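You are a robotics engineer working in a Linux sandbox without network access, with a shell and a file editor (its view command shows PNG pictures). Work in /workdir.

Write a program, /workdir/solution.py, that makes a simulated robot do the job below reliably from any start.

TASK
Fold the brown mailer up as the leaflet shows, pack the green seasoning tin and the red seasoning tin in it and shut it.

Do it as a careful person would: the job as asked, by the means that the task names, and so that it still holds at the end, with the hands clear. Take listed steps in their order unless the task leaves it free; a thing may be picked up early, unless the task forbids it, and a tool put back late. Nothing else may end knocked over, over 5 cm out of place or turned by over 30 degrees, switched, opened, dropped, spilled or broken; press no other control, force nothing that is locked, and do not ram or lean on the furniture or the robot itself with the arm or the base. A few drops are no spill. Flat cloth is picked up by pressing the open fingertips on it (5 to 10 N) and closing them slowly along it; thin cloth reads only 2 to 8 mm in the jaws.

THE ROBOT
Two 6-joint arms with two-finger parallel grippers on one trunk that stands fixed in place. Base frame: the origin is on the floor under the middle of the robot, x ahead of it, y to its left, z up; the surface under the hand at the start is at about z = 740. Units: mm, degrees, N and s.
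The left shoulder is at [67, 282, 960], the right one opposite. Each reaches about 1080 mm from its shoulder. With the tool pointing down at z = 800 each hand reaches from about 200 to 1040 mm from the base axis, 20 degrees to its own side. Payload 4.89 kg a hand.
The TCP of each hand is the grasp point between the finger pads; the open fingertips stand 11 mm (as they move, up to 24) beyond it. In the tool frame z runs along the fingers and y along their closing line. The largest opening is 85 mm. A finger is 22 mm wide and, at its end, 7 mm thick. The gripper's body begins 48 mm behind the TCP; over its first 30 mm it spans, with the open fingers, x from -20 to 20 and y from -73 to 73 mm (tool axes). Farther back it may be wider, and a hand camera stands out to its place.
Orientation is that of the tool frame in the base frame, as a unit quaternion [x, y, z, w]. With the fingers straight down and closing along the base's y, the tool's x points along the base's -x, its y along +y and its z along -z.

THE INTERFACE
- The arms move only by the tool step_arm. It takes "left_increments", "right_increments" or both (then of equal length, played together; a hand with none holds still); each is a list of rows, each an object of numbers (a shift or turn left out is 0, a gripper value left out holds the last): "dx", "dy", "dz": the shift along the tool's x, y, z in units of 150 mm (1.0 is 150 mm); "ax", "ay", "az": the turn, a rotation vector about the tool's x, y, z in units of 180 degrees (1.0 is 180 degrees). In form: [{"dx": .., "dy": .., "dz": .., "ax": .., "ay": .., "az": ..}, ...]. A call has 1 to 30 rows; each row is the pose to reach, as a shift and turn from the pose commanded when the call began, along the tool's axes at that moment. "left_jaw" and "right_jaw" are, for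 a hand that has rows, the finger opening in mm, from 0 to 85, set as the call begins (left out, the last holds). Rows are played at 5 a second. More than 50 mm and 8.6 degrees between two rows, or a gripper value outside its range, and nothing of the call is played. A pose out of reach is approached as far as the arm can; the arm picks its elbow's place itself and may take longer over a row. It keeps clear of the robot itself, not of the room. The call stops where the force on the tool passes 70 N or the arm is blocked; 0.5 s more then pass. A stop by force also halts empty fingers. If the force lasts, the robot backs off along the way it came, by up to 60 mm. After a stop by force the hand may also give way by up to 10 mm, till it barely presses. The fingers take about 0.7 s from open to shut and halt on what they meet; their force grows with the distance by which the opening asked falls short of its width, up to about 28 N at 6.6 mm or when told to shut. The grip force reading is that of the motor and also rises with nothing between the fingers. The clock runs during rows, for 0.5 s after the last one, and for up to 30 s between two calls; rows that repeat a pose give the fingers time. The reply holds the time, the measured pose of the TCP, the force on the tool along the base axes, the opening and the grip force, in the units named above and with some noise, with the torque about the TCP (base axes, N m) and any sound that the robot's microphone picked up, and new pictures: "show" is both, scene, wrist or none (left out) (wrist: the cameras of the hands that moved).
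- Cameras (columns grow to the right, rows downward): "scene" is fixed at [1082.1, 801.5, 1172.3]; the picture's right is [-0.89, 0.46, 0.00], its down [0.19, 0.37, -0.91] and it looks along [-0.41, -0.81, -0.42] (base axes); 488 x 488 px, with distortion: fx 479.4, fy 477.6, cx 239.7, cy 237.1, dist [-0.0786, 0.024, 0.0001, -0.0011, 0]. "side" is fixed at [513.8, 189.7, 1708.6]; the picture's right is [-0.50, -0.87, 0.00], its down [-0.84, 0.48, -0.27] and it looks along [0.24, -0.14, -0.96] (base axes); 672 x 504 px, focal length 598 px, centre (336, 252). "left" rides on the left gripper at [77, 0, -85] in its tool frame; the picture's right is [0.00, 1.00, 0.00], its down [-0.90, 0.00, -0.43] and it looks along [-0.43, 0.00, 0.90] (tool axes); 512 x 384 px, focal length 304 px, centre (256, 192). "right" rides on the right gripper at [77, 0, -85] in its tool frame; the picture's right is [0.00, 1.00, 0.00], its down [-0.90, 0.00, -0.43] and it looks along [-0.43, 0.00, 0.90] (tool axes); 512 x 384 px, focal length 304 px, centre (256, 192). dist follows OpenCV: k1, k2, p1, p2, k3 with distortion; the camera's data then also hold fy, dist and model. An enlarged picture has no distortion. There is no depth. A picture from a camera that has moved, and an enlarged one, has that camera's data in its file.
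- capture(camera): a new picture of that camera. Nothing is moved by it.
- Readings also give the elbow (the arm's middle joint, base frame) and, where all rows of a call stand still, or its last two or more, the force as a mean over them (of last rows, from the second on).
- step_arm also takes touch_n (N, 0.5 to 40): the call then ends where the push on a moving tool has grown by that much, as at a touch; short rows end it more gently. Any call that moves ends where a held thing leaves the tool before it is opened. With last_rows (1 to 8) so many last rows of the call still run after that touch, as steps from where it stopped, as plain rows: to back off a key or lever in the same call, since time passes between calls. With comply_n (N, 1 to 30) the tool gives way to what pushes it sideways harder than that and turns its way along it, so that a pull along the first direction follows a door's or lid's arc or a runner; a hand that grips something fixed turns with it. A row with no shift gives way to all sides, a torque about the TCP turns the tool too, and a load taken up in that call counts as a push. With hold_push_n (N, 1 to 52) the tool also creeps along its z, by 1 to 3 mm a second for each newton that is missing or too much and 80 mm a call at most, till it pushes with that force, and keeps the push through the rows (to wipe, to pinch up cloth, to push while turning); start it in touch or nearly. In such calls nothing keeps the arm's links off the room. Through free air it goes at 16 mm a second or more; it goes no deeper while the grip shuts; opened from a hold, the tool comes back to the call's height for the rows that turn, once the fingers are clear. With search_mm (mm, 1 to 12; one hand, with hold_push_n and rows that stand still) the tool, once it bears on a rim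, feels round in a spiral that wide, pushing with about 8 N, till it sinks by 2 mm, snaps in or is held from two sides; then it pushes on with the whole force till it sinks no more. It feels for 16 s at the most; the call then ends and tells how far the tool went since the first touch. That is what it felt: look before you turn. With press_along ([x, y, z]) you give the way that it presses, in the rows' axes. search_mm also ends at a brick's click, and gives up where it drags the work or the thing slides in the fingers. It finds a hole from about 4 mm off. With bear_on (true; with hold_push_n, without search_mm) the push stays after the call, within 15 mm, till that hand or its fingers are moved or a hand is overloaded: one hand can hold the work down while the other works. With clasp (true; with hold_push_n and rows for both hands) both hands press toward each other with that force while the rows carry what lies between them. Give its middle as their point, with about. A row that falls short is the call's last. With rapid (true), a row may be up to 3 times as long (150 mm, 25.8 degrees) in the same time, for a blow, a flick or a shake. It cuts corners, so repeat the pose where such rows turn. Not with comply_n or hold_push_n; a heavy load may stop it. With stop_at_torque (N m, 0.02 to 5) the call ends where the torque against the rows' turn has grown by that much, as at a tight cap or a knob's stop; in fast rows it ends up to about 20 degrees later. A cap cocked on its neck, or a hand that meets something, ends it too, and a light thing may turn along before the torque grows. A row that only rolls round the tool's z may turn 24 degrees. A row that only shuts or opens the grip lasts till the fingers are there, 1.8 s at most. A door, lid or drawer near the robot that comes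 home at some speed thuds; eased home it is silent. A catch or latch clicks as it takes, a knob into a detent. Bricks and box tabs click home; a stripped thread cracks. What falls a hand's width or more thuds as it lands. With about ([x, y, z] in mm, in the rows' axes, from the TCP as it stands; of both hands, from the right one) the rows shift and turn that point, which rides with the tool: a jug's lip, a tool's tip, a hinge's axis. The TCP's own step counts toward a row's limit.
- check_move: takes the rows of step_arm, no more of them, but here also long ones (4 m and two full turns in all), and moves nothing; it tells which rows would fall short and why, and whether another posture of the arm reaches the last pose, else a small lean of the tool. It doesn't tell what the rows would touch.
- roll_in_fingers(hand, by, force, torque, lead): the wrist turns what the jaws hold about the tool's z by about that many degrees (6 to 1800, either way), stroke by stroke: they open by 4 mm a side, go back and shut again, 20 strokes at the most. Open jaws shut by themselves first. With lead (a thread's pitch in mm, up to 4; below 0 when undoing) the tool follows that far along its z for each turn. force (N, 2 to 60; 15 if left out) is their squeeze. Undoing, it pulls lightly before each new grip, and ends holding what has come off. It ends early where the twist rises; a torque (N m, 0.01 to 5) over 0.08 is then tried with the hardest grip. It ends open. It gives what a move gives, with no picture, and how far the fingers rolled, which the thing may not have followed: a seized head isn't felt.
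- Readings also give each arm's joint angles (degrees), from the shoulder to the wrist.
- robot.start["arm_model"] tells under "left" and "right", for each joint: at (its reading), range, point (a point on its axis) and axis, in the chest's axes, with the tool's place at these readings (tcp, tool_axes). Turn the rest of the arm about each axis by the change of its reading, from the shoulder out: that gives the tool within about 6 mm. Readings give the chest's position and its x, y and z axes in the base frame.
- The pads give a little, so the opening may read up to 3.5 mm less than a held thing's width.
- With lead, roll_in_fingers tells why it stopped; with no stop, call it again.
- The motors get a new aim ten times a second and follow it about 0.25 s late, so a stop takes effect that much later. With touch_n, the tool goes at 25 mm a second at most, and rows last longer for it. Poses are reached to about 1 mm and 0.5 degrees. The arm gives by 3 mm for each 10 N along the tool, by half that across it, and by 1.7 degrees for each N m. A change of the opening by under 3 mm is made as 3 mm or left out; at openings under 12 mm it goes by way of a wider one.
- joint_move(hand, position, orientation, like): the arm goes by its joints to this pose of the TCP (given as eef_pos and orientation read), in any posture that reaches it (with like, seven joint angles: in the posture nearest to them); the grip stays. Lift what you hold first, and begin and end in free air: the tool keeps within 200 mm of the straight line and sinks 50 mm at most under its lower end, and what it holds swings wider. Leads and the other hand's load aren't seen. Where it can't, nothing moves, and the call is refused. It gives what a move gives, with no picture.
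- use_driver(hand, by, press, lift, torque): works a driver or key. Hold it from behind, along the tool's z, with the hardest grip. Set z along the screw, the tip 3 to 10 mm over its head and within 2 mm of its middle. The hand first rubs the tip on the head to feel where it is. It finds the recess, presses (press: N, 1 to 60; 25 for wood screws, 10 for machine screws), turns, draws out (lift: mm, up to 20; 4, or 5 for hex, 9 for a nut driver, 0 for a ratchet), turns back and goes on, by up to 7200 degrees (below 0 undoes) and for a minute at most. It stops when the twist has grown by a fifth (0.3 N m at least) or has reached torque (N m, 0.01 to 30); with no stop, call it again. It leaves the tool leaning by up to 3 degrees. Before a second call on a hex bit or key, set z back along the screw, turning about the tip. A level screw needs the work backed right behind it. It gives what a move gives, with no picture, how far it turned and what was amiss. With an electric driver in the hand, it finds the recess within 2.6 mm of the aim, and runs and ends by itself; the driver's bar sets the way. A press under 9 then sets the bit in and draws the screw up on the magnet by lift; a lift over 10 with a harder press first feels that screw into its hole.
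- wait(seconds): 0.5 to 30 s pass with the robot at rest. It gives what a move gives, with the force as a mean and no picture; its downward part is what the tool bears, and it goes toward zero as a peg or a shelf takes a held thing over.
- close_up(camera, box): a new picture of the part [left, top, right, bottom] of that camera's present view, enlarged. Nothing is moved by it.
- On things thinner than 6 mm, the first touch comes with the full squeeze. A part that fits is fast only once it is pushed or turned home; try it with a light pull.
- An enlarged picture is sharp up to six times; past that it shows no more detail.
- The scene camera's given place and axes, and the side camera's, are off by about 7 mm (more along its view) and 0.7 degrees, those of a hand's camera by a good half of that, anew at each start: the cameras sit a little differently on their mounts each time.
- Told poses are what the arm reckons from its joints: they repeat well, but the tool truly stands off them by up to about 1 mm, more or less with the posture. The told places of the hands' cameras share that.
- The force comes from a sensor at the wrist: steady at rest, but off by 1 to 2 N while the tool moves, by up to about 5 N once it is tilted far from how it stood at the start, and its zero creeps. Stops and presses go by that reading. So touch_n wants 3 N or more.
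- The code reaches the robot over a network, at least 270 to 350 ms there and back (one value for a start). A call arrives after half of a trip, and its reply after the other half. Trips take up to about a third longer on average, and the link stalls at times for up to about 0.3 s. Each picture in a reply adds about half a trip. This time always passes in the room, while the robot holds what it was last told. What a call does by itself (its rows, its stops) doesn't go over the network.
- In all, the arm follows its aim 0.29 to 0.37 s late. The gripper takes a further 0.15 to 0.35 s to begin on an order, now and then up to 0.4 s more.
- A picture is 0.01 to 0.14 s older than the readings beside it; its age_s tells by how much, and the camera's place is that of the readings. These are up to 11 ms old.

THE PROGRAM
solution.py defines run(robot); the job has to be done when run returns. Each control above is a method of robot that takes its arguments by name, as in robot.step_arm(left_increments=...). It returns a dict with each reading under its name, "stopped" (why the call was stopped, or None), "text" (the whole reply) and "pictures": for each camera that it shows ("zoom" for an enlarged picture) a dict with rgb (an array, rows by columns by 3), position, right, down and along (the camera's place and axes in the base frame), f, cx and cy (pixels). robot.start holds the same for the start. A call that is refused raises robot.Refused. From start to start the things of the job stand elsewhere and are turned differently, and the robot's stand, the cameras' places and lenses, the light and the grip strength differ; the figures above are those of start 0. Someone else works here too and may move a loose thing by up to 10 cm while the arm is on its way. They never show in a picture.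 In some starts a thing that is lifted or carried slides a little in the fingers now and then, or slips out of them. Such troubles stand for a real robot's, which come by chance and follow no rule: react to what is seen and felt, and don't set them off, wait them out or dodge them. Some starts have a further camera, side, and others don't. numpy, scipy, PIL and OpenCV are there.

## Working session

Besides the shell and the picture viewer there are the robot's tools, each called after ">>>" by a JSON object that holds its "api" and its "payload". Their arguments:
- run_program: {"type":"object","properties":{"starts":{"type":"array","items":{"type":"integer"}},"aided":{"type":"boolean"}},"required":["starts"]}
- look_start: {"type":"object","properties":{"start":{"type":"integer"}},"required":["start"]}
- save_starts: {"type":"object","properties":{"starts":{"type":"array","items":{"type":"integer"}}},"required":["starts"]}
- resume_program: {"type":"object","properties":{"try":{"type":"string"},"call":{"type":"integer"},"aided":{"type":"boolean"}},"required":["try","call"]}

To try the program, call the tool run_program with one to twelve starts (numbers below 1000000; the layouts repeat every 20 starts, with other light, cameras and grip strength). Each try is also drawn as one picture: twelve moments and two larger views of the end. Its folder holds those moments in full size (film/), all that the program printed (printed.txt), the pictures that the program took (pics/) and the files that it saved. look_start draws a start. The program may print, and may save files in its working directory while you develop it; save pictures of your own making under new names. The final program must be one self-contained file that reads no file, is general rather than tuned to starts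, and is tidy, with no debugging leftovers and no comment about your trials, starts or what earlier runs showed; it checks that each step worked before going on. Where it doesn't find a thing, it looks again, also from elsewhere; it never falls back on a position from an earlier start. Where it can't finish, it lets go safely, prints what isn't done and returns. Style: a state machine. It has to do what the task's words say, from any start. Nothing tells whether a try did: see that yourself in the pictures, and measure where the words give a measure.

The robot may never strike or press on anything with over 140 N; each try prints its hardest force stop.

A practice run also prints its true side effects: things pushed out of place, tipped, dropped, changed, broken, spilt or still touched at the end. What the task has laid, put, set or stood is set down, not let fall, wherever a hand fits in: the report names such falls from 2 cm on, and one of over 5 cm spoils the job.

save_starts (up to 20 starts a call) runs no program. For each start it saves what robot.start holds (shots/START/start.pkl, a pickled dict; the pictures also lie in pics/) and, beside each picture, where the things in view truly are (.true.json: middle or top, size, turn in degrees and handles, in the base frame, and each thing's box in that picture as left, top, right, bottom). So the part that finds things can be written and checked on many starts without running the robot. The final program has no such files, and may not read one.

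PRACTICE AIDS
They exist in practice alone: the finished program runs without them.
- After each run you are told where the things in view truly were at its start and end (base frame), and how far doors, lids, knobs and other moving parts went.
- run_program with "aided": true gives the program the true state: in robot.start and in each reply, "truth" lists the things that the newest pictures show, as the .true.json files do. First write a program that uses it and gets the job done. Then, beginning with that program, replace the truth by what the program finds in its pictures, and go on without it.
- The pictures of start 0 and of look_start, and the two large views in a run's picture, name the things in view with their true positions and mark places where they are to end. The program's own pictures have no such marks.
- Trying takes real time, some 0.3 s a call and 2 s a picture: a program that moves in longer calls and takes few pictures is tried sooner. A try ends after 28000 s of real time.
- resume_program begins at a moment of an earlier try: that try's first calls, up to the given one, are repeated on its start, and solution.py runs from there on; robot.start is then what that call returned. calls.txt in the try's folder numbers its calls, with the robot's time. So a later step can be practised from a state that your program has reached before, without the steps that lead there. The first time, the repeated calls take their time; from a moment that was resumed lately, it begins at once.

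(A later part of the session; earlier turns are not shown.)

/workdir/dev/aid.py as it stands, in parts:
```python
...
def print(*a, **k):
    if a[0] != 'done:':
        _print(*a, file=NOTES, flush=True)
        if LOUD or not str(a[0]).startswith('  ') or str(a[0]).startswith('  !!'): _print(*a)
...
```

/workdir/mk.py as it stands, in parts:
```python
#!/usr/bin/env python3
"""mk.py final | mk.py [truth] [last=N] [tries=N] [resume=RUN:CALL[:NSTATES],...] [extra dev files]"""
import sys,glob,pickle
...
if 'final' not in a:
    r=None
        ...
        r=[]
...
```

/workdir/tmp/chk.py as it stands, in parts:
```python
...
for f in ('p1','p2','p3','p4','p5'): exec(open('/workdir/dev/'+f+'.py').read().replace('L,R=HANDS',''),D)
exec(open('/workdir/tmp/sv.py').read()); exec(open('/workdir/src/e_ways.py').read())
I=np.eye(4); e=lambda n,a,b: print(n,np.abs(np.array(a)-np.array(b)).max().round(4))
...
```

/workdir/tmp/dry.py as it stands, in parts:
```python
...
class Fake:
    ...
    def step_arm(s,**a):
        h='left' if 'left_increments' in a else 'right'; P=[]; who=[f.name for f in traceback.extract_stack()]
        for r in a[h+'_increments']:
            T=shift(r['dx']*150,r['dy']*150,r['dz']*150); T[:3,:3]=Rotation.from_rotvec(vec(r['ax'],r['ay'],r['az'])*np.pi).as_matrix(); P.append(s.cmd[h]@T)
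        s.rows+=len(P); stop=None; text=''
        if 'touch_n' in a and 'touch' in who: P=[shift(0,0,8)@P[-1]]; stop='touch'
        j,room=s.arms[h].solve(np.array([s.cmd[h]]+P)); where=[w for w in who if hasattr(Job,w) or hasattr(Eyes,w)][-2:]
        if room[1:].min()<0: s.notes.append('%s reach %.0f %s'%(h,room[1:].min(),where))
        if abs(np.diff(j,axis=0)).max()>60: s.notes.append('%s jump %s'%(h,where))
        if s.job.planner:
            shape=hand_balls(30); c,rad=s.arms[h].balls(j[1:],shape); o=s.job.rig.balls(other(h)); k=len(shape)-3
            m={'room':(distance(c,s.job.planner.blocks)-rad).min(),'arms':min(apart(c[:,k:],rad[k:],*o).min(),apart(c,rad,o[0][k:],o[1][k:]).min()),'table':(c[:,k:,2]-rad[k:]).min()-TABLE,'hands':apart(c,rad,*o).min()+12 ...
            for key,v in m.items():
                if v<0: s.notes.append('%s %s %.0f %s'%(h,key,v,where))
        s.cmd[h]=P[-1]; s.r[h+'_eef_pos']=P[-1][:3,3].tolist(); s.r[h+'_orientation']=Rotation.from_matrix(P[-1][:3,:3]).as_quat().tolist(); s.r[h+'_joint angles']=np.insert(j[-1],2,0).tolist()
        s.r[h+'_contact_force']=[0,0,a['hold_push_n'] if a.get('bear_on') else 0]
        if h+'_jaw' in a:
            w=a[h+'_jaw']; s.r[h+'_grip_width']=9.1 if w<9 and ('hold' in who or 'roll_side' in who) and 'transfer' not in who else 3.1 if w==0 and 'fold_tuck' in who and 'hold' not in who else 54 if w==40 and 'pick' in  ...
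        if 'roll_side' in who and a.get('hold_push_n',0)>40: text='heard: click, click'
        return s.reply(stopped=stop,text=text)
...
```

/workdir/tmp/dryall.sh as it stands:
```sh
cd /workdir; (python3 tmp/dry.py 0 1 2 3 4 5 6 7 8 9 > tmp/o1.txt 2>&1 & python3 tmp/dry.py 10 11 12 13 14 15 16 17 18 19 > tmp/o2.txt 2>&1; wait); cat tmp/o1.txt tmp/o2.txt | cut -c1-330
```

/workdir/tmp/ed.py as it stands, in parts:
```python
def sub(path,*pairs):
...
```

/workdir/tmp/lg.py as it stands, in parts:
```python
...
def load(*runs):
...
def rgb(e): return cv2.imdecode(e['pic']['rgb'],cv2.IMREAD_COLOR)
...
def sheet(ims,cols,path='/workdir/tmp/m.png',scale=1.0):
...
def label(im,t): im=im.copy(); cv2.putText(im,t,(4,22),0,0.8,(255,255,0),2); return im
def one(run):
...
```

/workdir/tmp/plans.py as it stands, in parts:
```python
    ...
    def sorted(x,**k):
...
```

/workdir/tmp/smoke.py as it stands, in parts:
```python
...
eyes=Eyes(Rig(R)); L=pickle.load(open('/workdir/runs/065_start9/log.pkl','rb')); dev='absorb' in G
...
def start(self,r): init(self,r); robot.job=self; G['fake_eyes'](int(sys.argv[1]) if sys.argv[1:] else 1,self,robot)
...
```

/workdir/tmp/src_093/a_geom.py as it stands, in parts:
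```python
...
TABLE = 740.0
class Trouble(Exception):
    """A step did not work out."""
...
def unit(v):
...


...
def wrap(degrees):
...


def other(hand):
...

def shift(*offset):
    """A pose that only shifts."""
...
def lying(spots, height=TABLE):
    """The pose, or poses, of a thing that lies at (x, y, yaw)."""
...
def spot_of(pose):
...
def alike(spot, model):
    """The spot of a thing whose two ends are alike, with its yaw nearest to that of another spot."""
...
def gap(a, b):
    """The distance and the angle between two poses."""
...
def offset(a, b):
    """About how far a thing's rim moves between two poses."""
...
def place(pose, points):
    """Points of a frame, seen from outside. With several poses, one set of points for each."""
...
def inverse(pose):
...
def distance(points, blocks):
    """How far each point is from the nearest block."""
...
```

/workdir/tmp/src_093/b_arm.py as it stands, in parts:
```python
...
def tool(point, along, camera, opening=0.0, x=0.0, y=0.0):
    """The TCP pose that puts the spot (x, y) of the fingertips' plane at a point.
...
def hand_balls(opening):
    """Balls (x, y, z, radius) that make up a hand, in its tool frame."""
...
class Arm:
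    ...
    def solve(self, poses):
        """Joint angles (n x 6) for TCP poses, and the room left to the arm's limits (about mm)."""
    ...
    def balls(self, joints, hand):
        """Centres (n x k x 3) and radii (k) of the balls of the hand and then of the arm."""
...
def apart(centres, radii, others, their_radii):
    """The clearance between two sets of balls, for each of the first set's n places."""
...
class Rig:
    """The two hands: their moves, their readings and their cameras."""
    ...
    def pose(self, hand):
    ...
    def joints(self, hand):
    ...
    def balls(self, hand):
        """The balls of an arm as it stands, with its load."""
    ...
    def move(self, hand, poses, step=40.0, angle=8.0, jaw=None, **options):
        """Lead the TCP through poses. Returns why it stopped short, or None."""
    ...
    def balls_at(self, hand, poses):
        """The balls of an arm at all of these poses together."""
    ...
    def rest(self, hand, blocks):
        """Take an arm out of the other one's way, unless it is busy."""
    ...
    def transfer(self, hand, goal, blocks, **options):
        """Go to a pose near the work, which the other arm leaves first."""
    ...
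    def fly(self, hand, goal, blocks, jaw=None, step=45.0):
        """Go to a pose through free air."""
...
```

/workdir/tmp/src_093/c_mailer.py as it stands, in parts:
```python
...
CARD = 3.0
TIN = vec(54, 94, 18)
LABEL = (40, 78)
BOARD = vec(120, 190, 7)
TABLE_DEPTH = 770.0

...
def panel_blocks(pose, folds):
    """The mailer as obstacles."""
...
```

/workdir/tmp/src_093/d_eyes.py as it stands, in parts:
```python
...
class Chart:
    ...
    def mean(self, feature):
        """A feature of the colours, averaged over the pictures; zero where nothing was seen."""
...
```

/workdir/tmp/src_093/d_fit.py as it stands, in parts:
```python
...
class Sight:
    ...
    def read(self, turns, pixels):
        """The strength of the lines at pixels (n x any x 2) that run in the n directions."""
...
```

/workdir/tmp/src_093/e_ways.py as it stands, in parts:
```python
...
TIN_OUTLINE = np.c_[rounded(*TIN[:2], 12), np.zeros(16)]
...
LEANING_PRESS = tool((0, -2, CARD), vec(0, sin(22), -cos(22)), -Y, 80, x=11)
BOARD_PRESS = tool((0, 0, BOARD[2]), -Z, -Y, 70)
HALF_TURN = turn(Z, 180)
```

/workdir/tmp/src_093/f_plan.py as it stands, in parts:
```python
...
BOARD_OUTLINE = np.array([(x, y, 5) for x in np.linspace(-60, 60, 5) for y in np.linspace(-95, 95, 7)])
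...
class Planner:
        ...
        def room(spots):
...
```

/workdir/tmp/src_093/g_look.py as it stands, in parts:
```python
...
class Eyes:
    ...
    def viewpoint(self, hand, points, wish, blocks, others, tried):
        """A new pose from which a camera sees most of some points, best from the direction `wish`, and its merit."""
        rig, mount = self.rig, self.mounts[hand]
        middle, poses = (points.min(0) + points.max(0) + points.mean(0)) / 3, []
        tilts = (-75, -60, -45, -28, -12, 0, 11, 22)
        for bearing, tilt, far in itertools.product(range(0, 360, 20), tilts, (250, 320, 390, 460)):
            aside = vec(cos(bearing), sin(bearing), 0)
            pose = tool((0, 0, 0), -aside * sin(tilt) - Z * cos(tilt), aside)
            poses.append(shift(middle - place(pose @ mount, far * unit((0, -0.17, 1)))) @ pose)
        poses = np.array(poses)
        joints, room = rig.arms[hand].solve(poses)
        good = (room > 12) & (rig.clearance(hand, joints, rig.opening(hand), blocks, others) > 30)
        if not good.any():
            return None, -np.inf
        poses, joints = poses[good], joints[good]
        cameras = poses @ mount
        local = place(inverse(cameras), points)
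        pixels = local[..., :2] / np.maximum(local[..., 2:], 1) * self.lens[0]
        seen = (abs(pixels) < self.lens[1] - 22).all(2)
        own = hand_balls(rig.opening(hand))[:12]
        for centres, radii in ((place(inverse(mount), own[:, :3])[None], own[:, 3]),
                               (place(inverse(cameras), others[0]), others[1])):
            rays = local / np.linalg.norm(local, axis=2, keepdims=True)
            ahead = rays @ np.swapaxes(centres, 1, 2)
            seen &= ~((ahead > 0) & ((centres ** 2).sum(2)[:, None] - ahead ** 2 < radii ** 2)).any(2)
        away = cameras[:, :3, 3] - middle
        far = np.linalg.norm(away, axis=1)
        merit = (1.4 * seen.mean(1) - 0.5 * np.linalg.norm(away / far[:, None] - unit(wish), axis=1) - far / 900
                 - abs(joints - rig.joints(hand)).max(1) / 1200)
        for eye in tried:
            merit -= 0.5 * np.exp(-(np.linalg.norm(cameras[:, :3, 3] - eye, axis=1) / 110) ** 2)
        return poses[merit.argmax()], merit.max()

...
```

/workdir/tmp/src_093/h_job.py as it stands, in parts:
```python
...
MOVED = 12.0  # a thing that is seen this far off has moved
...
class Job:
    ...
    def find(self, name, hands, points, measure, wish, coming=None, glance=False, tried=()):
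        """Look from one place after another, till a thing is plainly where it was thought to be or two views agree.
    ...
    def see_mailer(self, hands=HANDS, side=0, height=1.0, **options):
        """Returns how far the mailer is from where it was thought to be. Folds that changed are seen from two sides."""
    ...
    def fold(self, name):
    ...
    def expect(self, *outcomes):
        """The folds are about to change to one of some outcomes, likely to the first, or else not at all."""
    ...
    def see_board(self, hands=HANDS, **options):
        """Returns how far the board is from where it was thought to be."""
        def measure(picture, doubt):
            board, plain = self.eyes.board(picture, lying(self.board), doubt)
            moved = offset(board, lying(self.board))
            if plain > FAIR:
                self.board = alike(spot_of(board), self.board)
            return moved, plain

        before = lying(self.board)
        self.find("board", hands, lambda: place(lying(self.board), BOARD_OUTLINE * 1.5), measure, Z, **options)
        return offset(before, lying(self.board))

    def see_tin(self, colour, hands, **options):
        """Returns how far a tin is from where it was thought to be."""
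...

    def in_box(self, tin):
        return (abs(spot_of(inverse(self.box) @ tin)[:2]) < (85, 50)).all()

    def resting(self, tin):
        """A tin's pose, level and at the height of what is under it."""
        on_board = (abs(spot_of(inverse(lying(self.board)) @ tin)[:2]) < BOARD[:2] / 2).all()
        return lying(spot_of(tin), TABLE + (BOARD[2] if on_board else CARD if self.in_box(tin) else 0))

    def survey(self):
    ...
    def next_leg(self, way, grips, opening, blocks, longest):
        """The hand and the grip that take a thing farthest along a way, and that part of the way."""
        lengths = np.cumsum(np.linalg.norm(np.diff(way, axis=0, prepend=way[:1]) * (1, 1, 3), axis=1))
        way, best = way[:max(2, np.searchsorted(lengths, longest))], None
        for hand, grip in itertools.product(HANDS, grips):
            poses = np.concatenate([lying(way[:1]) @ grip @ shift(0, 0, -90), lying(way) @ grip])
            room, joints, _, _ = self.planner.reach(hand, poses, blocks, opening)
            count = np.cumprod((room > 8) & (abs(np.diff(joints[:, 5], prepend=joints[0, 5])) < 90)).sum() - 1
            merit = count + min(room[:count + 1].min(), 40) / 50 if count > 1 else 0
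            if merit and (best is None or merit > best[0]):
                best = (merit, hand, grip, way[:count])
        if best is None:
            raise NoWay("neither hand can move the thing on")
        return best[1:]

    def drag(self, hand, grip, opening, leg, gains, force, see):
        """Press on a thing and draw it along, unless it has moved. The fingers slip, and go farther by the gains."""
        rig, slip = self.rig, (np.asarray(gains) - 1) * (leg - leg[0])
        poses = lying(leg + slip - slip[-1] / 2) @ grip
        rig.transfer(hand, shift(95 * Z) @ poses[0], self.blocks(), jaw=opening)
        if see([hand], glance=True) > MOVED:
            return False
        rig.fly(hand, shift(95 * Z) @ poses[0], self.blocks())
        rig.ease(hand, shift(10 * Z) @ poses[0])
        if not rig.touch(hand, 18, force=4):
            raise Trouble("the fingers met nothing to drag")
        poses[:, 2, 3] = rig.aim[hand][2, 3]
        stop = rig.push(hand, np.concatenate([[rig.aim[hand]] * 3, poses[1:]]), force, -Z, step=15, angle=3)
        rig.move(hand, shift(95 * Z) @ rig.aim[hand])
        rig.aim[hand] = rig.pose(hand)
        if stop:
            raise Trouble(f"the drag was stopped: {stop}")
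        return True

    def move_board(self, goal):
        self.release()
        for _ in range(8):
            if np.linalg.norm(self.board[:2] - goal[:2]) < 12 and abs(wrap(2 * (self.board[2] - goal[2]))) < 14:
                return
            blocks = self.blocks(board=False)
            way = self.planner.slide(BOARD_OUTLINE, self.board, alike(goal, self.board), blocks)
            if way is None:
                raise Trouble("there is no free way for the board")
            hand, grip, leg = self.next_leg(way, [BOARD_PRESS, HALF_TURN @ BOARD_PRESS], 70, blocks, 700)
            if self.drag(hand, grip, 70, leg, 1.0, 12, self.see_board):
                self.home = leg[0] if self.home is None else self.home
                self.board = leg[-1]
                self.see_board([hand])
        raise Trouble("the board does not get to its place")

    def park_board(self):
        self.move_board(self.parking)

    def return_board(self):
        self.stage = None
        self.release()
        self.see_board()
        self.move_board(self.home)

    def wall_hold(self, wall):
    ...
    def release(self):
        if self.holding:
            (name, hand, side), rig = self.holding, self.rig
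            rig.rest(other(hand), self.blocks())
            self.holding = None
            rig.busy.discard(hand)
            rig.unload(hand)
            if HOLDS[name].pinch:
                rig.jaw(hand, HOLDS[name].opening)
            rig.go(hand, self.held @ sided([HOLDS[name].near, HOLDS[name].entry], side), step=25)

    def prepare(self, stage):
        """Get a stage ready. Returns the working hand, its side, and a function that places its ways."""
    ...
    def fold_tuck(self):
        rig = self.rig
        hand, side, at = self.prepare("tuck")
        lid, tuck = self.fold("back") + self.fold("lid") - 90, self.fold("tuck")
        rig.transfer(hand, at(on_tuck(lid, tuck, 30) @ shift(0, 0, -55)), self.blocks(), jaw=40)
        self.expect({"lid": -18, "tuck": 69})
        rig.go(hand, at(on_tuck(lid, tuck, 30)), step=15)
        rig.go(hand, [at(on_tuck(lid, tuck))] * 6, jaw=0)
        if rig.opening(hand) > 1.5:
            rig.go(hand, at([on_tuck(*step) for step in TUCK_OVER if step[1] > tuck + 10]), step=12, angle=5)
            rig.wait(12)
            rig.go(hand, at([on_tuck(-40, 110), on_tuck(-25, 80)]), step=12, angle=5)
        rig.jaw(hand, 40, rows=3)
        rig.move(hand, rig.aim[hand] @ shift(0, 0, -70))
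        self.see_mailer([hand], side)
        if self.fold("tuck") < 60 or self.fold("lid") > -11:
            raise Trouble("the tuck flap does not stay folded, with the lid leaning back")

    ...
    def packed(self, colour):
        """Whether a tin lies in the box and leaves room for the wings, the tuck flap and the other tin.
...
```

```bash
cd /workdir; cat > tmp/a9.py <<'E'
exec(open('/workdir/tmp/lg.py').read())
st=pickle.load(open('/workdir/shots/3/start.pkl','rb'))
class R: pass
r=R(); r.start=st
rig=Rig(r); ims=[]
for d in sorted(glob.glob('/workdir/runs/093*')):
    L=one(os.path.basename(d))
    for e in L:
        if e['what']!='mailer': continue
        box=e['seen'][-1]['result'][0]; folds=e['seen'][-1]['args'][1]
        if folds.get('back',0)<30: continue
        loc=inverse(box)@e['pose']
        g=gap(loc,shift(95*Z)@LEANING_PRESS)
        if g[0]<40 and g[1]<30:
            blocks=panel_blocks(box,folds)[3:5]; k=len(hand_balls(50)); res=[]
            for dz in (0,50,95):
                c,rad=rig.balls_at(e['hand'],shift(-dz*Z)@e['pose']); dd=distance(c,blocks)-rad
                res.append('%d:%.0f/%d:%.0f'%(dd[k:].argmin(),dd[k:].min(),dd[:k].argmin(),dd[:k].min()))
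            t=[t['now'] for t in e['truth'] if t['name']=='brown mailer tuck flap']
            print(d[-3:],e['call'],e['hand'],spot_of(box),spot_of(loc@inverse(LEANING_PRESS)),res,t); ims.append(label(rgb(e),d[-3:]+':%d'%e['call']))
sheet(ims[:9],3,scale=.8)
E
OMP_NUM_THREADS=1 python3 tmp/a9.py
```

```text
103 203 left [422.2 233.2 -61.7] [ 7.9 -7.5  4.5] ['10:92/12:15', '10:67/12:30', '10:59/12:34'] [19.7]
121 205 left [405.1 254.8 -45.5] [-11.5  -7.2   3.2] ['10:80/12:9', '10:49/12:26', '10:35/12:32'] [20.0]
121 216 left [531.6 192.7 -50.5] [-1.  -3.6  3.2] ['10:76/12:5', '10:44/12:23', '10:31/12:28'] [19.9]
122 178 left [ 504.6 -134.3 -129.1] [11.9 -3.5 -8.7] ['12:106/13:2', '12:76/13:19', '12:60/13:25'] [19.8]
122 190 left [ 594.7  -79.5 -109.5] [-1.   0.2 -2.7] ['12:104/13:-2', '12:72/13:16', '12:55/13:21'] [19.8]
130 187 left [478.2 -14.8 -45.2] [-4.9 -5.1 13.4] ['10:65/12:11', '10:15/12:27', '10:-27/12:30'] [19.7]
130 203 left [525.1 -27.4 -56.8] [-1.1  1.4 23.1] ['10:64/12:4', '10:17/12:20', '10:-20/12:22'] [44.1]
130 215 left [513.8 -52.3 -82. ] [-1.1 -3.2  5.7] ['10:91/12:11', '10:66/12:26', '10:57/12:29'] [43.9]
135 235 left [ 530.2   53.6 -122.8] [ 2.6  6.8 -0.9] ['12:89/12:-14', '12:50/13:-11', '12:26/13:2'] [42.6]
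138 180 left [ 644.6   21.6 -163. ] [ -6.1  -5.7 -14.1] ['12:112/13:12', '12:83/13:27', '12:68/13:31'] [19.4]
138 193 left [ 614.   -18.4 -132.6] [ -5.   -0.7 -17.4] ['12:108/13:6', '12:78/13:22', '12:62/13:25'] [19.3]
138 205 left [ 588.1  -25.2 -114.1] [ 2.5 -3.1 -6.4] ['12:112/13:10', '12:83/13:25', '12:67/13:29'] [19.2]
```

```bash
cd /workdir; cat tmp/ed.py; cat > tmp/e1.py <<'E'
exec(open('/workdir/tmp/ed.py').read())
sub('src/g_look.py',
'''        """A new pose from which a camera sees most of some points, best from the direction `wish`, and its merit."""
        rig, mount = self.rig, self.mounts[hand]
''','''        """A new pose from which a camera sees most of some points, best from the direction `wish`, and its merit."""
        rig, arm, mount = self.rig, self.rig.arms[hand], self.mounts[hand]
''',
'''        joints, room = rig.arms[hand].solve(poses)
        good =''','''        joints, room = arm.solve(poses)
        good =''',
'''        merit = (1.4 * seen.mean(1) - 0.5 * np.linalg.norm(away / far[:, None] - unit(wish), axis=1) - far / 900
                 - abs(joints - rig.joints(hand)).max(1) / 1200)
''','''        leaving = np.linspace(joints, arm.solve(rig.resting[hand])[0], 12)[1:7]
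        shut_in = np.min([apart(*arm.balls(step, hand_balls(30)), *others) for step in leaving], axis=0) < 10
        merit = (1.4 * seen.mean(1) - 0.5 * np.linalg.norm(away / far[:, None] - unit(wish), axis=1) - far / 900
                 - abs(joints - rig.joints(hand)).max(1) / 1200 - 2 * shut_in)
''')
sub('src/e_ways.py','''BOARD_PRESS = tool((0, 0, BOARD[2]), -Z, -Y, 70)
''','''BOARD_PRESS = tool((0, 0, BOARD[2]), -Z, -Y, 70)
TIN_PRESS = tool((0, 0, BOARD[2] + TIN[2]), -Z, X, 50)
''')
sub('src/c_mailer.py','''LABEL = (40, 78)
''','''LABEL = (40, 78)
COLOURS = ("red", "green")
''')
sub('src/h_job.py',
'''        """Returns how far the board is from where it was thought to be."""
''','''        """Returns how far the board, or a tin that is seen with it, is from where it was thought to be."""
''',
'''        self.find("board", hands, lambda: place(lying(self.board), BOARD_OUTLINE * 1.5), measure, Z, **options)
        return offset(before, lying(self.board))
''','''        shot = self.find("board", hands, lambda: place(lying(self.board), BOARD_OUTLINE * 1.5), measure, Z, **options)
        moves = [offset(before, lying(self.board))]
        for colour in self.unpacked():
            tin, plain = self.eyes.tin(shot, colour, lying(self.board + (0, 0, 90), TABLE + BOARD[2]), 0)
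            if plain > 1 and self.on_board(tin):
                moves.append(offset(tin, self.tins.get(colour, tin)))
                self.tins[colour] = self.resting(tin)
        return max(moves)
''',
'''    def in_box(self, tin):
''','''    def unpacked(self):
        return [colour for colour in COLOURS if colour not in self.slots]

    def on_board(self, tin):
        return (abs(spot_of(inverse(lying(self.board)) @ tin)[:2]) < BOARD[:2] / 2).all()

    def in_box(self, tin):
''',
'''        on_board = (abs(spot_of(inverse(lying(self.board)) @ tin)[:2]) < BOARD[:2] / 2).all()
        return lying(spot_of(tin), TABLE + (BOARD[2] if on_board else CARD if self.in_box(tin) else 0))
''','''        return lying(spot_of(tin), TABLE + (BOARD[2] if self.on_board(tin) else CARD if self.in_box(tin) else 0))
''',
'''            poses = np.concatenate([lying(way[:1]) @ grip @ shift(0, 0, -90), lying(way) @ grip])
''','''            poses = np.concatenate([lying(way[:1]) @ grip @ shift(0, 0, -95), lying(way) @ grip])
''',
'''            merit = count + min(room[:count + 1].min(), 40) / 50 if count > 1 else 0
''','''            there = gap(self.rig.aim[hand], poses[1])[0] < 30
            merit = count + min(room[:count + 1].min(), 40) / 50 + there / 2 if count > 1 else 0
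''',
'''        rig.transfer(hand, shift(95 * Z) @ poses[0], self.blocks(), jaw=opening)
        if see([hand], glance=True) > MOVED:
            return False
        rig.fly(hand, shift(95 * Z) @ poses[0], self.blocks())
''','''        rig.transfer(hand, poses[0] @ shift(0, 0, -95), self.blocks(), jaw=opening)
        if see([hand], glance=True) > MOVED:
            return False
        rig.fly(hand, poses[0] @ shift(0, 0, -95), self.blocks())
''',
'''        rig.move(hand, shift(95 * Z) @ rig.aim[hand])
        rig.aim[hand] = rig.pose(hand)
        if stop:
            raise Trouble(f"the drag was stopped: {stop}")
        return True

    def move_board(self, goal):
        self.release()
        for _ in range(8):
            if np.linalg.norm(self.board[:2] - goal[:2]) < 12 and abs(wrap(2 * (self.board[2] - goal[2]))) < 14:
                return
''','''        rig.move(hand, rig.aim[hand] @ shift(0, 0, -95))
        rig.aim[hand] = rig.pose(hand)
        if stop:
            raise Trouble(f"the drag was stopped: {stop}")
        return True

    def part_tins(self):
        """The fingers need room between the tins, so a tin near the board's middle is drawn to its end of the board."""
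        for _ in range(4):
            board = lying(self.board)
            tins = {colour: inverse(board) @ tin for colour, tin in self.tins.items() if self.on_board(tin)}
            for colour, tin in tins.items():
                end = np.copysign(1, 2 * tin[1, 3] - sum(pose[1, 3] for pose in tins.values()))
                if min(end * place(tin, TIN_OUTLINE)[:, 1]) < 16:
                    break
            else:
                return
            here = spot_of(self.tins[colour])
            way = np.linspace(here, alike(spot_of(board @ lying((0, 52 * end, 90))), here), 5)
            hand, grip, leg = self.next_leg(way, [TIN_PRESS, HALF_TURN @ TIN_PRESS], 50, self.blocks(board=False), 700)
            self.drag(hand, grip, 50, leg, 1.0, 6, partial(self.see_tin, colour))
            self.see_board([hand])

    def move_board(self, goal):
        self.release()
        self.see_board()
        for _ in range(8):
            if np.linalg.norm(self.board[:2] - goal[:2]) < 12 and abs(wrap(2 * (self.board[2] - goal[2]))) < 14:
                return
            self.part_tins()
''',
'''                self.board = leg[-1]
                self.see_board([hand])
''','''                self.tins = {colour: tin for colour, tin in self.tins.items() if not self.on_board(tin)}
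                self.board = leg[-1]
                self.see_board([hand])
''',
'''        self.stage = None
        self.release()
        self.see_board()
        self.move_board(self.home)
''','''        self.stage = None
        self.move_board(self.home)
''',
'''            (name, hand, side), rig = self.holding, self.rig
            rig.rest(other(hand), self.blocks())
''','''            (name, hand, side), rig = self.holding, self.rig
            with contextlib.suppress(NoWay):
                rig.rest(other(hand), self.blocks())
''',
'''        hand, side, at = self.prepare("tuck")
''','''        hand, side, at = self.prepare("tuck")
        self.expect({"tuck": self.fold("tuck")}, {"tuck": 55})
        self.see_mailer([hand], side)
''',
'''        self.see_board([hand])
        for name in ("red", "green"):
            if name not in self.slots:
                self.see_tin(name, [hand], glance=name not in self.tins)
        if self.packed(colour):
            return
''','''        self.see_board([hand])
        for name in self.unpacked():
            self.see_tin(name, [hand])
        if self.packed(colour):
            return
        if sum(map(self.on_board, self.tins.values())) > 1:
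            self.part_tins()
''')
E
python3 tmp/e1.py; awk 'length>120' src/*.py; python3 tmp/unused.py; ./mk.py; cat tmp/smoke.py; cat tmp/dry_more.py 2>/dev/null
```

```text
def sub(path,*pairs):
    s=open(path).read()
    for a,b in zip(pairs[::2],pairs[1::2]):
        assert s.count(a)==1,(path,s.count(a),a[:70]); s=s.replace(a,b)
    open(path,'w').write(s)
arg brown seen
arg feature seen
arg parts joints
arg edges parts
[] []
27 'ut coming too near something."""\n\n\n# ---------------------------------------------------------------- geometry'
141 '   return np.sqrt(nearest)\n\n\n# ---------------------------------------------------------------- arms and hands'
466 '   self.go(hand, [goal, goal])\n\n\n# ---------------------------------------------------------------- the things'
552 '(-210, 50, 0), (210, 195, 110))]\n\n\n# ---------------------------------------------------------------- pictures'
733 "=150)\n\n\n# ---------------------------------------------------------------- fitting a thing's edges to pictures"
964 "))\n\n\n# ---------------------------------------------------------------- the hands' ways, in the mailer's frame"
1145 'HALF_TURN = turn(Z, 180)\n\n\n# ---------------------------------------------------------------- where to work'
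1425 ' new if np.isfinite(cost) else {}\n\n\n# ---------------------------------------------------------------- looking'
1595 'cp, fit.quality(values, 60) / 0.4\n\n\n# ---------------------------------------------------------------- the job'
2519 lines
"""Runs the built solution.py offline: real measuring on logged pictures, then a dry run of the whole job."""
import os,sys,pickle,glob
os.makedirs('/tmp/smoke',exist_ok=True); os.chdir('/tmp/smoke')
G={'__name__':'smoke'}; exec(compile(open('/workdir/solution.py').read(),'solution.py','exec'),G); globals().update({k:v for k,v in G.items() if k not in('print','__name__')})
class R: start=pickle.load(open('/workdir/shots/0/start.pkl','rb'))
eyes=Eyes(Rig(R)); L=pickle.load(open('/workdir/runs/065_start9/log.pkl','rb')); dev='absorb' in G
def pic(e):
    p=Picture(e['hand'],dict(e['pic'],rgb=cv2.imdecode(e['pic']['rgb'],1)),e['pose'],e['balls']); p.balance(e['grey']); p.entry=dict(e)
    if dev: absorb(e)
    return p
pick=lambda what,k:[e for e in L if e['what']==what][k]
e=pick('mailer',20); out=[eyes.mailer([pic(e),pic(e)],e['box']@shift(20,0,0),e['folds'],[{'front':90,('inner',1):3},{'front':0}],set(),0)[1]]
e=pick('board',0); out+=[eyes.board(pic(e),lying(e['spot']),1)[1]]
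e=pick('tin',0); out+=[eyes.tin(pic(e),'green',e['tin'],0)[1],eyes.held_tin(pic(pick('held',0)),'green')[1]]
eyes.calibrate([pic(e) for e in L if e.get('calib')],[e for e in L if e.get('calib')][-1]['true_box']); print('plain',np.round(out,2))
G.update(pickle=pickle,os=os); text=open('/workdir/tmp/dry.py').read(); exec(text[text.index('import time'):text.index('SEED=int')].replace('Eyes.layout=layout','Eyes.layout=layout'),G); G['SEED']=0
robot=G['Fake'](int(sys.argv[1]) if sys.argv[1:] else 1); init=Job.__init__
def start(self,r): init(self,r); robot.job=self; G['fake_eyes'](int(sys.argv[1]) if sys.argv[1:] else 1,self,robot)
Job.__init__=start
if dev: G['LOG'].clear()
G['run'](robot); print('calls',robot.calls,robot.notes[:4]); dev and print(open('notes.txt').read()[:300],open('notes.txt').read().count('error'))
```

```bash
cd /workdir; export OMP_NUM_THREADS=1; (TRIES=3 python3 tmp/dry.py 3 > tmp/o1.txt 2>&1 &) ; python3 tmp/smoke.py 10; sleep 5; cat tmp/o1.txt; ./mk.py last=2 loud=1
```

```text
plain [1.5 1.8 1.8 2.3]
calls 508 []
    140 mailer2 q1.50  prior off 21 fr=79(14) i+=0()
    428 held_tin q2.31 [-0.   8.  -3.9  0.1 -0.3 -0.1]
  park [ 750. -425.  -24.] (450,-25,-75)r+37 l-28 l-37 (500,-50,-90)l-57 r+31 r+48 l-58 l-44 l-60 r+46 (375,-25,45)l+44 r+44 r-44
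  #7 69s 776,241,-55 
  #18 69s 776,241,-55 
  #57 71s 447,-25 0
3 52s calls 526 m23 spots 5 []
2519 lines
```

>>> {"api": "run_program", "payload": {"starts": [129], "aided": true}}

```text
start 129: the program ran to its end; ended at 141 s after 44 calls; force stops 0; side effects: tin board was pushed out of place; picture: runs/094_start129/film.png
truly, at the start (base frame, mm): brown mailer middle [380.0, 720.0, 741.0], turned -81.0 degrees; seasoning tin middle [390.0, 391.0, 756.0], turned 178.0 degrees; brown mailer inside top [384.0, 721.0, 743.0], turned -81.0 degrees; seasoning tin middle [387.0, 291.0, 756.0], turned 178.0 degrees; brown mailer left front ear middle [279.0, 819.0, 741.0], turned to -0.0 degrees (shut 90.0, open 0.0); brown mailer left inner wall middle [349.0, 912.0, 741.0], turned to 0.0 degrees (shut 90.0, open 0.0); brown mailer left wall top middle [354.0, 878.0, 741.0], turned to 0.0 degrees (shut 90.0, open 0.0); brown mailer left outer wall middle [360.0, 843.0, 741.0], turned to -0.0 degrees (shut 90.0, open 0.0); brown mailer front wall middle [296.0, 706.0, 741.0], turned to 0.0 degrees (shut 90.0, open 0.0); brown mailer left back ear middle [445.0, 846.0, 741.0], turned to 0.0 degrees (shut 90.0, open 0.0); prep board middle [388.0, 341.0, 743.0], turned 178.0 degrees; brown mailer back wall middle [465.0, 734.0, 741.0], turned to -0.0 degrees (shut 90.0, open 0.0); brown mailer left lid wing middle [531.0, 851.0, 741.0], turned to 0.0 degrees (shut 90.0, open 0.0); brown mailer right front ear middle [316.0, 594.0, 741.0], turned to -0.0 degrees (shut 90.0, open 0.0)
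truly, at the end (base frame, mm): brown mailer middle [380.0, 720.0, 741.0], turned -81.0 degrees; seasoning tin middle [840.0, 472.0, 756.0], turned 178.0 degrees; brown mailer inside top [384.0, 721.0, 743.0], turned -81.0 degrees; seasoning tin middle [837.0, 372.0, 756.0], turned 178.0 degrees; prep board middle [846.0, 422.0, 743.0], turned 178.0 degrees; brown mailer right lid wing middle [565.0, 644.0, 741.0], turned to 0.0 degrees (shut 90.0, open 0.0); mailer leaflet middle [747.0, 792.0, 873.0], turned -80.0 degrees; brown mailer right back ear middle [482.0, 621.0, 741.0], turned to 0.0 degrees (shut 90.0, open 0.0); brown mailer tuck flap middle [627.0, 760.0, 741.0], turned to -0.0 degrees (shut 90.0, open 0.0); brown mailer right inner wall middle [412.0, 528.0, 741.0], turned to 0.0 degrees (shut 90.0, open 0.0); brown mailer right wall top middle [406.0, 562.0, 741.0], turned to 0.0 degrees (shut 90.0, open 0.0); brown mailer lid middle [548.0, 747.0, 741.0], turned to -0.0 degrees (shut 90.0, open 0.0); brown mailer right outer wall middle [400.0, 597.0, 741.0], turned to -0.0 degrees (shut 90.0, open 0.0)
truly, parts that move: brown mailer left front ear turns from 90 (shut) to 0 (open) degrees: -0 at the start, -0 to -0 on the way, -0 at the end; brown mailer left inner wall turns from 90 (shut) to 0 (open) degrees: 0 at the start, 0 to 0 on the way, 0 at the end; brown mailer left wall top turns from 90 (shut) to 0 (open) degrees: 0 at the start, 0 to 0 on the way, 0 at the end; brown mailer left outer wall turns from 90 (shut) to 0 (open) degrees: -0 at the start, -0 to -0 on the way, -0 at the end; brown mailer front wall turns from 90 (shut) to 0 (open) degrees: 0 at the start, 0 to 0 on the way, 0 at the end; brown mailer left back ear turns from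 90 (shut) to 0 (open) degrees: 0 at the start, 0 to 0 on the way, 0 at the end; brown mailer back wall turns from 90 (shut) to 0 (open) degrees: -0 at the start, -0 to -0 on the way, -0 at the end; brown mailer left lid wing turns from 90 (shut) to 0 (open) degrees: 0 at the start, 0 to 0 on the way, 0 at the end
    17 mailer q1.54  ERR [4.2 5.  0.3]
  park [850.  425.   -1.7] (425,200,-60)r-42 l-49 l-29 (625,225,-60)l-56 l-39 l-61 (575,300,-90)r+40 r+25 (550,200,-105)r+53 l-48 l-53 l+45 l-37
  #19 69s 385,716,-80 
  #44 180s 385,716,-80
```

```bash
cd /workdir; cat > tmp/a1.py <<'E'
exec(open('/workdir/tmp/lg.py').read())
L=one(sys.argv[1])
for e in L[6:]:
    s=''
    for it in e['truth']:
        if 'tin' in it['name'] or 'board' in it['name']:
            s+=' | %s %s %s'%(it['name'][-5:],it.get('centre')[:2],it.get('yaw'))
    print(e['call'],e['hand'],s,[(m['name'],spot_of(m['result'][0]).round().tolist(),round(float(m['result'][1]),1)) for m in e.get('seen',[])])
E
python3 tmp/a1.py 094; sed -n 18,50p runs/094_start129/calls.txt | awk '{printf "%s:%s:%s  ",$1,$2,$4}'
```

```text
17 left  | g tin [390.0, 391.0] 178.0 | g tin [387.0, 291.0] 178.0 [('mailer', [386.0, 717.0, -81.0], 1.5)]
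19 left  | g tin [390.0, 391.0] 178.0 | g tin [387.0, 291.0] 178.0 | board [388.0, 341.0] 178.0 [('board', [390.0, 336.0, -2.0], 1.8), ('tin', [389.0, 286.0, 88.0], 2.0), ('tin', [392.0, 385.0, 89.0], 2.0)]
21 left  | g tin [390.0, 391.0] 178.0 | g tin [387.0, 291.0] 178.0 | board [388.0, 341.0] 178.0 [('board', [390.0, 336.0, -2.0], 1.8), ('tin', [389.0, 286.0, 89.0], 2.0), ('tin', [392.0, 385.0, 89.0], 2.0)]
23 left  | g tin [390.0, 391.0] 178.0 | g tin [387.0, 291.0] 178.0 | board [388.0, 341.0] 178.0 [('board', [390.0, 343.0, -2.0], 1.8), ('tin', [389.0, 293.0, 88.0], 1.8), ('tin', [392.0, 392.0, 89.0], 1.7)]
32 left  | g tin [824.0, 480.0] 178.0 | g tin [821.0, 380.0] 178.0 | board [825.0, 431.0] 178.0 [('board', [821.0, 433.0, -2.0], 1.8)]
35 left  | g tin [824.0, 480.0] 178.0 | g tin [821.0, 380.0] 178.0 | board [825.0, 431.0] 178.0 [('board', [820.0, 434.0, -2.0], 1.8), ('tin', [817.0, 384.0, 89.0], 2.1), ('tin', [820.0, 483.0, 89.0], 2.2)]
37 left  | g tin [824.0, 480.0] 178.0 | g tin [821.0, 380.0] 178.0 | board [825.0, 431.0] 178.0 [('board', [826.0, 434.0, -2.0], 1.8), ('tin', [822.0, 383.0, 88.0], 1.8), ('tin', [826.0, 482.0, 89.0], 1.7)]
44 left  | g tin [840.0, 472.0] 178.0 | g tin [837.0, 372.0] 178.0 | board [846.0, 422.0] 178.0 [('board', [843.0, 425.0, -2.0], 1.8), ('tin', [834.0, 375.0, 89.0], 1.8), ('tin', [837.0, 474.0, 89.0], 1.9)]
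18:45.8:step_arm  19:46.1:capture  20:66.9:step_arm  21:67.2:capture  22:73.0:step_arm  23:73.3:capture  24:79.4:step_arm  25:82.2:step_arm  26:90.0:step_arm  27:91.2:step_arm  28:94.7:step_arm  29:96.4:step_arm  30:100.6:step_arm  31:102.1:step_arm  32:102.5:capture  33:105.7:step_arm  34:107.1:step_arm  35:107.5:capture  36:114.5:step_arm  37:114.8:capture  38:121.0:step_arm  39:123.9:step_arm  40:130.9:step_arm  41:133.8:step_arm  42:136.0:step_arm  43:140.2:step_arm  44:140.6:capture  
```

```bash
cd /workdir; python3 -c "
import pickle; print(sorted(pickle.load(open('runs/093_start129/saved.pkl','rb'))))"; ./mk.py resume=093_start129:28:1
```

```text
[19, 28, 37, 45, 54, 62]
2519 lines
```

>>> {"api": "resume_program", "payload": {"try": "093_start129", "call": 28, "aided": true}}

```text
start 129: the program ran to its end; ended at 209 s after 33 calls; force stops 0; side effects: tin board was pushed out of place; picture: runs/095_start129/film.png
truly, at the start (base frame, mm): brown mailer middle [380.0, 720.0, 741.0], turned -81.0 degrees; seasoning tin middle [390.0, 391.0, 756.0], turned 178.0 degrees; brown mailer inside top [384.0, 721.0, 743.0], turned -81.0 degrees; seasoning tin middle [387.0, 291.0, 756.0], turned 178.0 degrees; brown mailer left front ear middle [279.0, 819.0, 741.0], turned to -0.0 degrees (shut 90.0, open 0.0); brown mailer left inner wall middle [349.0, 912.0, 741.0], turned to 0.0 degrees (shut 90.0, open 0.0); brown mailer left wall top middle [354.0, 878.0, 741.0], turned to 0.0 degrees (shut 90.0, open 0.0); brown mailer left outer wall middle [360.0, 843.0, 741.0], turned to -0.0 degrees (shut 90.0, open 0.0); brown mailer front wall middle [296.0, 706.0, 741.0], turned to 0.0 degrees (shut 90.0, open 0.0); brown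 mailer left back ear middle [445.0, 846.0, 741.0], turned to 0.0 degrees (shut 90.0, open 0.0); prep board middle [388.0, 341.0, 743.0], turned 178.0 degrees; brown mailer back wall middle [465.0, 734.0, 741.0], turned to -0.0 degrees (shut 90.0, open 0.0); brown mailer left lid wing middle [531.0, 851.0, 741.0], turned to 0.0 degrees (shut 90.0, open 0.0); brown mailer right front ear middle [316.0, 594.0, 741.0], turned to -0.0 degrees (shut 90.0, open 0.0)
truly, at the end (base frame, mm): brown mailer middle [380.0, 720.0, 741.0], turned -81.0 degrees; seasoning tin middle [833.0, 471.0, 756.0], turned 179.0 degrees; brown mailer inside top [384.0, 721.0, 743.0], turned -81.0 degrees; seasoning tin middle [828.0, 370.0, 756.0], turned 178.0 degrees; prep board middle [845.0, 422.0, 743.0], turned 178.0 degrees; brown mailer right lid wing middle [565.0, 644.0, 741.0], turned to 0.0 degrees (shut 90.0, open 0.0); mailer leaflet middle [747.0, 792.0, 873.0], turned -80.0 degrees; brown mailer right back ear middle [482.0, 621.0, 741.0], turned to 0.0 degrees (shut 90.0, open 0.0); brown mailer tuck flap middle [627.0, 760.0, 741.0], turned to -0.0 degrees (shut 90.0, open 0.0); brown mailer right inner wall middle [412.0, 528.0, 741.0], turned to 0.0 degrees (shut 90.0, open 0.0); brown mailer right wall top middle [406.0, 562.0, 741.0], turned to 0.0 degrees (shut 90.0, open 0.0); brown mailer lid middle [548.0, 747.0, 741.0], turned to -0.0 degrees (shut 90.0, open 0.0); brown mailer right outer wall middle [400.0, 597.0, 741.0], turned to -0.0 degrees (shut 90.0, open 0.0)
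truly, parts that move: brown mailer left front ear turns from 90 (shut) to 0 (open) degrees: -0 at the start, -0 to -0 on the way, -0 at the end; brown mailer left inner wall turns from 90 (shut) to 0 (open) degrees: 0 at the start, 0 to 0 on the way, 0 at the end; brown mailer left wall top turns from 90 (shut) to 0 (open) degrees: 0 at the start, 0 to 0 on the way, 0 at the end; brown mailer left outer wall turns from 90 (shut) to 0 (open) degrees: -0 at the start, -0 to -0 on the way, -0 at the end; brown mailer front wall turns from 90 (shut) to 0 (open) degrees: 0 at the start, 0 to 0 on the way, 0 at the end; brown mailer left back ear turns from 90 (shut) to 0 (open) degrees: 0 at the start, 0 to 0 on the way, 0 at the end; brown mailer back wall turns from 90 (shut) to 0 (open) degrees: -0 at the start, -0 to -0 on the way, -0 at the end; brown mailer left lid wing turns from 90 (shut) to 0 (open) degrees: 0 at the start, 0 to 0 on the way, 0 at the end
  #61 229s 380,723,-80
```

```bash
cd /workdir; sed -i 's/L\[6:\]/L/' tmp/a1.py; python3 tmp/a1.py 095 | cut -c1-260; cat > tmp/a10.py <<'E'
exec(open('/workdir/tmp/lg.py').read())
for d in sorted(glob.glob('/workdir/runs/093*')):
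    L=one(os.path.basename(d)); out=None
    for e in L:
        T=e['truth']; tins=[t for t in T if t['name']=='seasoning tin']; b=[t for t in T if t['name']=='prep board']
        if len(tins)==2 and b and e['call']<100:
            B=lying((*b[0]['centre'][:2],b[0]['yaw'])); out=[place(inverse(B),t['centre'])[:2].round().tolist() for t in tins]
    print(d[-3:],out)
E
python3 tmp/a10.py
```

```text
31 left  | g tin [390.0, 391.0] 178.0 | g tin [388.0, 321.0] 180.0 | board [388.0, 341.0] 178.0 [('board', [390.0, 337.0, -2.0], 1.8), ('tin', [390.0, 317.0, 90.0], 2.1), ('tin', [392.0, 386.0, 89.0], 2.0)]
33 left  | g tin [390.0, 391.0] 178.0 | g tin [388.0, 321.0] 180.0 | board [388.0, 341.0] 178.0 [('tin', [384.0, 316.0, 90.0], 1.8)]
39 left  | g tin [390.0, 391.0] 178.0 | g tin [387.0, 289.0] 178.0 | board [388.0, 341.0] 178.0 [('board', [390.0, 336.0, -2.0], 1.8), ('tin', [390.0, 285.0, 88.0], 1.9), ('tin', [392.0, 385.0, 89.0], 2.0)]
41 left  | g tin [390.0, 391.0] 178.0 | g tin [387.0, 289.0] 178.0 | board [388.0, 341.0] 178.0 [('board', [390.0, 343.0, -2.0], 1.8), ('tin', [389.0, 292.0, 88.0], 1.8), ('tin', [392.0, 392.0, 89.0], 1.7)]
48 left  | g tin [819.0, 479.0] 179.0 | g tin [816.0, 377.0] 178.0 | board [824.0, 430.0] 178.0 [('board', [821.0, 432.0, -1.0], 1.8)]
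50 left  | g tin [819.0, 479.0] 179.0 | g tin [816.0, 377.0] 178.0 | board [824.0, 430.0] 178.0 [('board', [820.0, 433.0, -1.0], 1.8), ('tin', [812.0, 381.0, 89.0], 2.0), ('tin', [816.0, 481.0, 89.0], 2.2)]
52 left  | g tin [819.0, 479.0] 179.0 | g tin [816.0, 377.0] 178.0 | board [824.0, 430.0] 178.0 [('board', [826.0, 433.0, -1.0], 1.8), ('tin', [818.0, 380.0, 89.0], 1.9), ('tin', [822.0, 480.0, 89.0], 1.8)]
61 left  | g tin [833.0, 471.0] 179.0 | g tin [828.0, 370.0] 178.0 | board [845.0, 422.0] 178.0 [('board', [842.0, 425.0, -1.0], 1.6), ('tin', [825.0, 373.0, 89.0], 1.8), ('tin', [830.0, 473.0, 89.0], 1.9)]
100 [[-1.0, -50.0], [-0.0, 50.0]]
103 [[-4.0, -48.0], [-4.0, 53.0]]
121 [[-0.0, -50.0], [-0.0, 51.0]]
122 [[2.0, -50.0], [1.0, 51.0]]
129 [[-0.0, -50.0], [3.0, 20.0]]
130 [[-2.0, -49.0], [-2.0, 51.0]]
132 [[0.0, -50.0], [1.0, 50.0]]
133 [[3.0, -50.0], [2.0, 50.0]]
135 [[-1.0, -50.0], [-1.0, 50.0]]
136 [[-1.0, -50.0], [-0.0, 50.0]]
138 [[-2.0, -50.0], [-1.0, 50.0]]
140 [[-1.0, -50.0], [-1.0, 49.0]]
```

```bash
cd /workdir
export OMP_NUM_THREADS=1; timeout 570 bash tmp/dryall.sh
```

```text
(no output)
```

```bash
cd /workdir; cat tmp/o1.txt tmp/o2.txt | cut -c1-300; pgrep -fa dry.py
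```

```text
0 78s calls 490 m31 spots 3 []
1 66s calls 492 m22 spots 5 []
2 69s calls 504 m30 spots 3 []
3 57s calls 526 m23 spots 5 []
4 64s calls 486 m27 spots 3 []
5 79s calls 503 m22 spots 2 []
6 49s calls 518 m23 spots 4 ["right reach -5 ['run', 'fold_tuck']"]
7 56s calls 515 m28 spots 4 []
10 97s calls 508 m28 spots 3 []
11 60s calls 506 m33 spots 4 []
12 52s calls 502 m33 spots 4 []
13 60s calls 491 m23 spots 3 []
14 49s calls 503 m31 spots 4 []
15 67s calls 486 m17 spots 3 []
16 62s calls 491 m12 spots 3 []
17 63s calls 502 m32 spots 4 []
```

```bash
cd /workdir; export OMP_NUM_THREADS=1; sed -i "s/s.notes.append('%s reach %.0f %s'%(h,room\[1:\].min(),where))/s.notes.append('%s reach %.0f %s %s %s'%(h,room[1:].min(),where,who[-6:-3],j[room.argmin()]))/" tmp/dry.py; (python3 tmp/dry.py 8 9 6 > tmp/o1.txt 2>&1 & python3 tmp/dry.py 18 19 > tmp/o2.txt 2>&1; SEED=5 TRIES=3 python3 tmp/dry.py 3 >> tmp/o2.txt 2>&1; wait); cat tmp/o1.txt tmp/o2.txt | cut -c1-330
```

```text
8 70s calls 489 m32 spots 2 []
9 50s calls 514 m24 spots 4 []
6 41s calls 518 m23 spots 4 ["right reach -5 ['run', 'fold_tuck'] ['<module>', 'run', 'fold_tuck'] [  42.2   75.1    0.    16.4   92.9 -108.3]"]
18 65s calls 513 m33 spots 3 []
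19 63s calls 511 m26 spots 3 []
3 49s calls 537 m22 spots 4 []
```

```bash
cd /workdir; export OMP_NUM_THREADS=1; ./mk.py final; python3 tmp/smoke.py 12 | tail -3; mkdir -p tmp/src_096; cp src/*.py tmp/src_096/; df -h /workdir | tail -1; free -m
```

```text
2413 lines
done: shut the lid
done: put the board back
calls 502 []
/dev/vda        252G  3.9G   78G   5% /
               total        used        free      shared  buff/cache   available
Mem:            3984         343        3360          13         513        3640
Swap:              0           0           0
```

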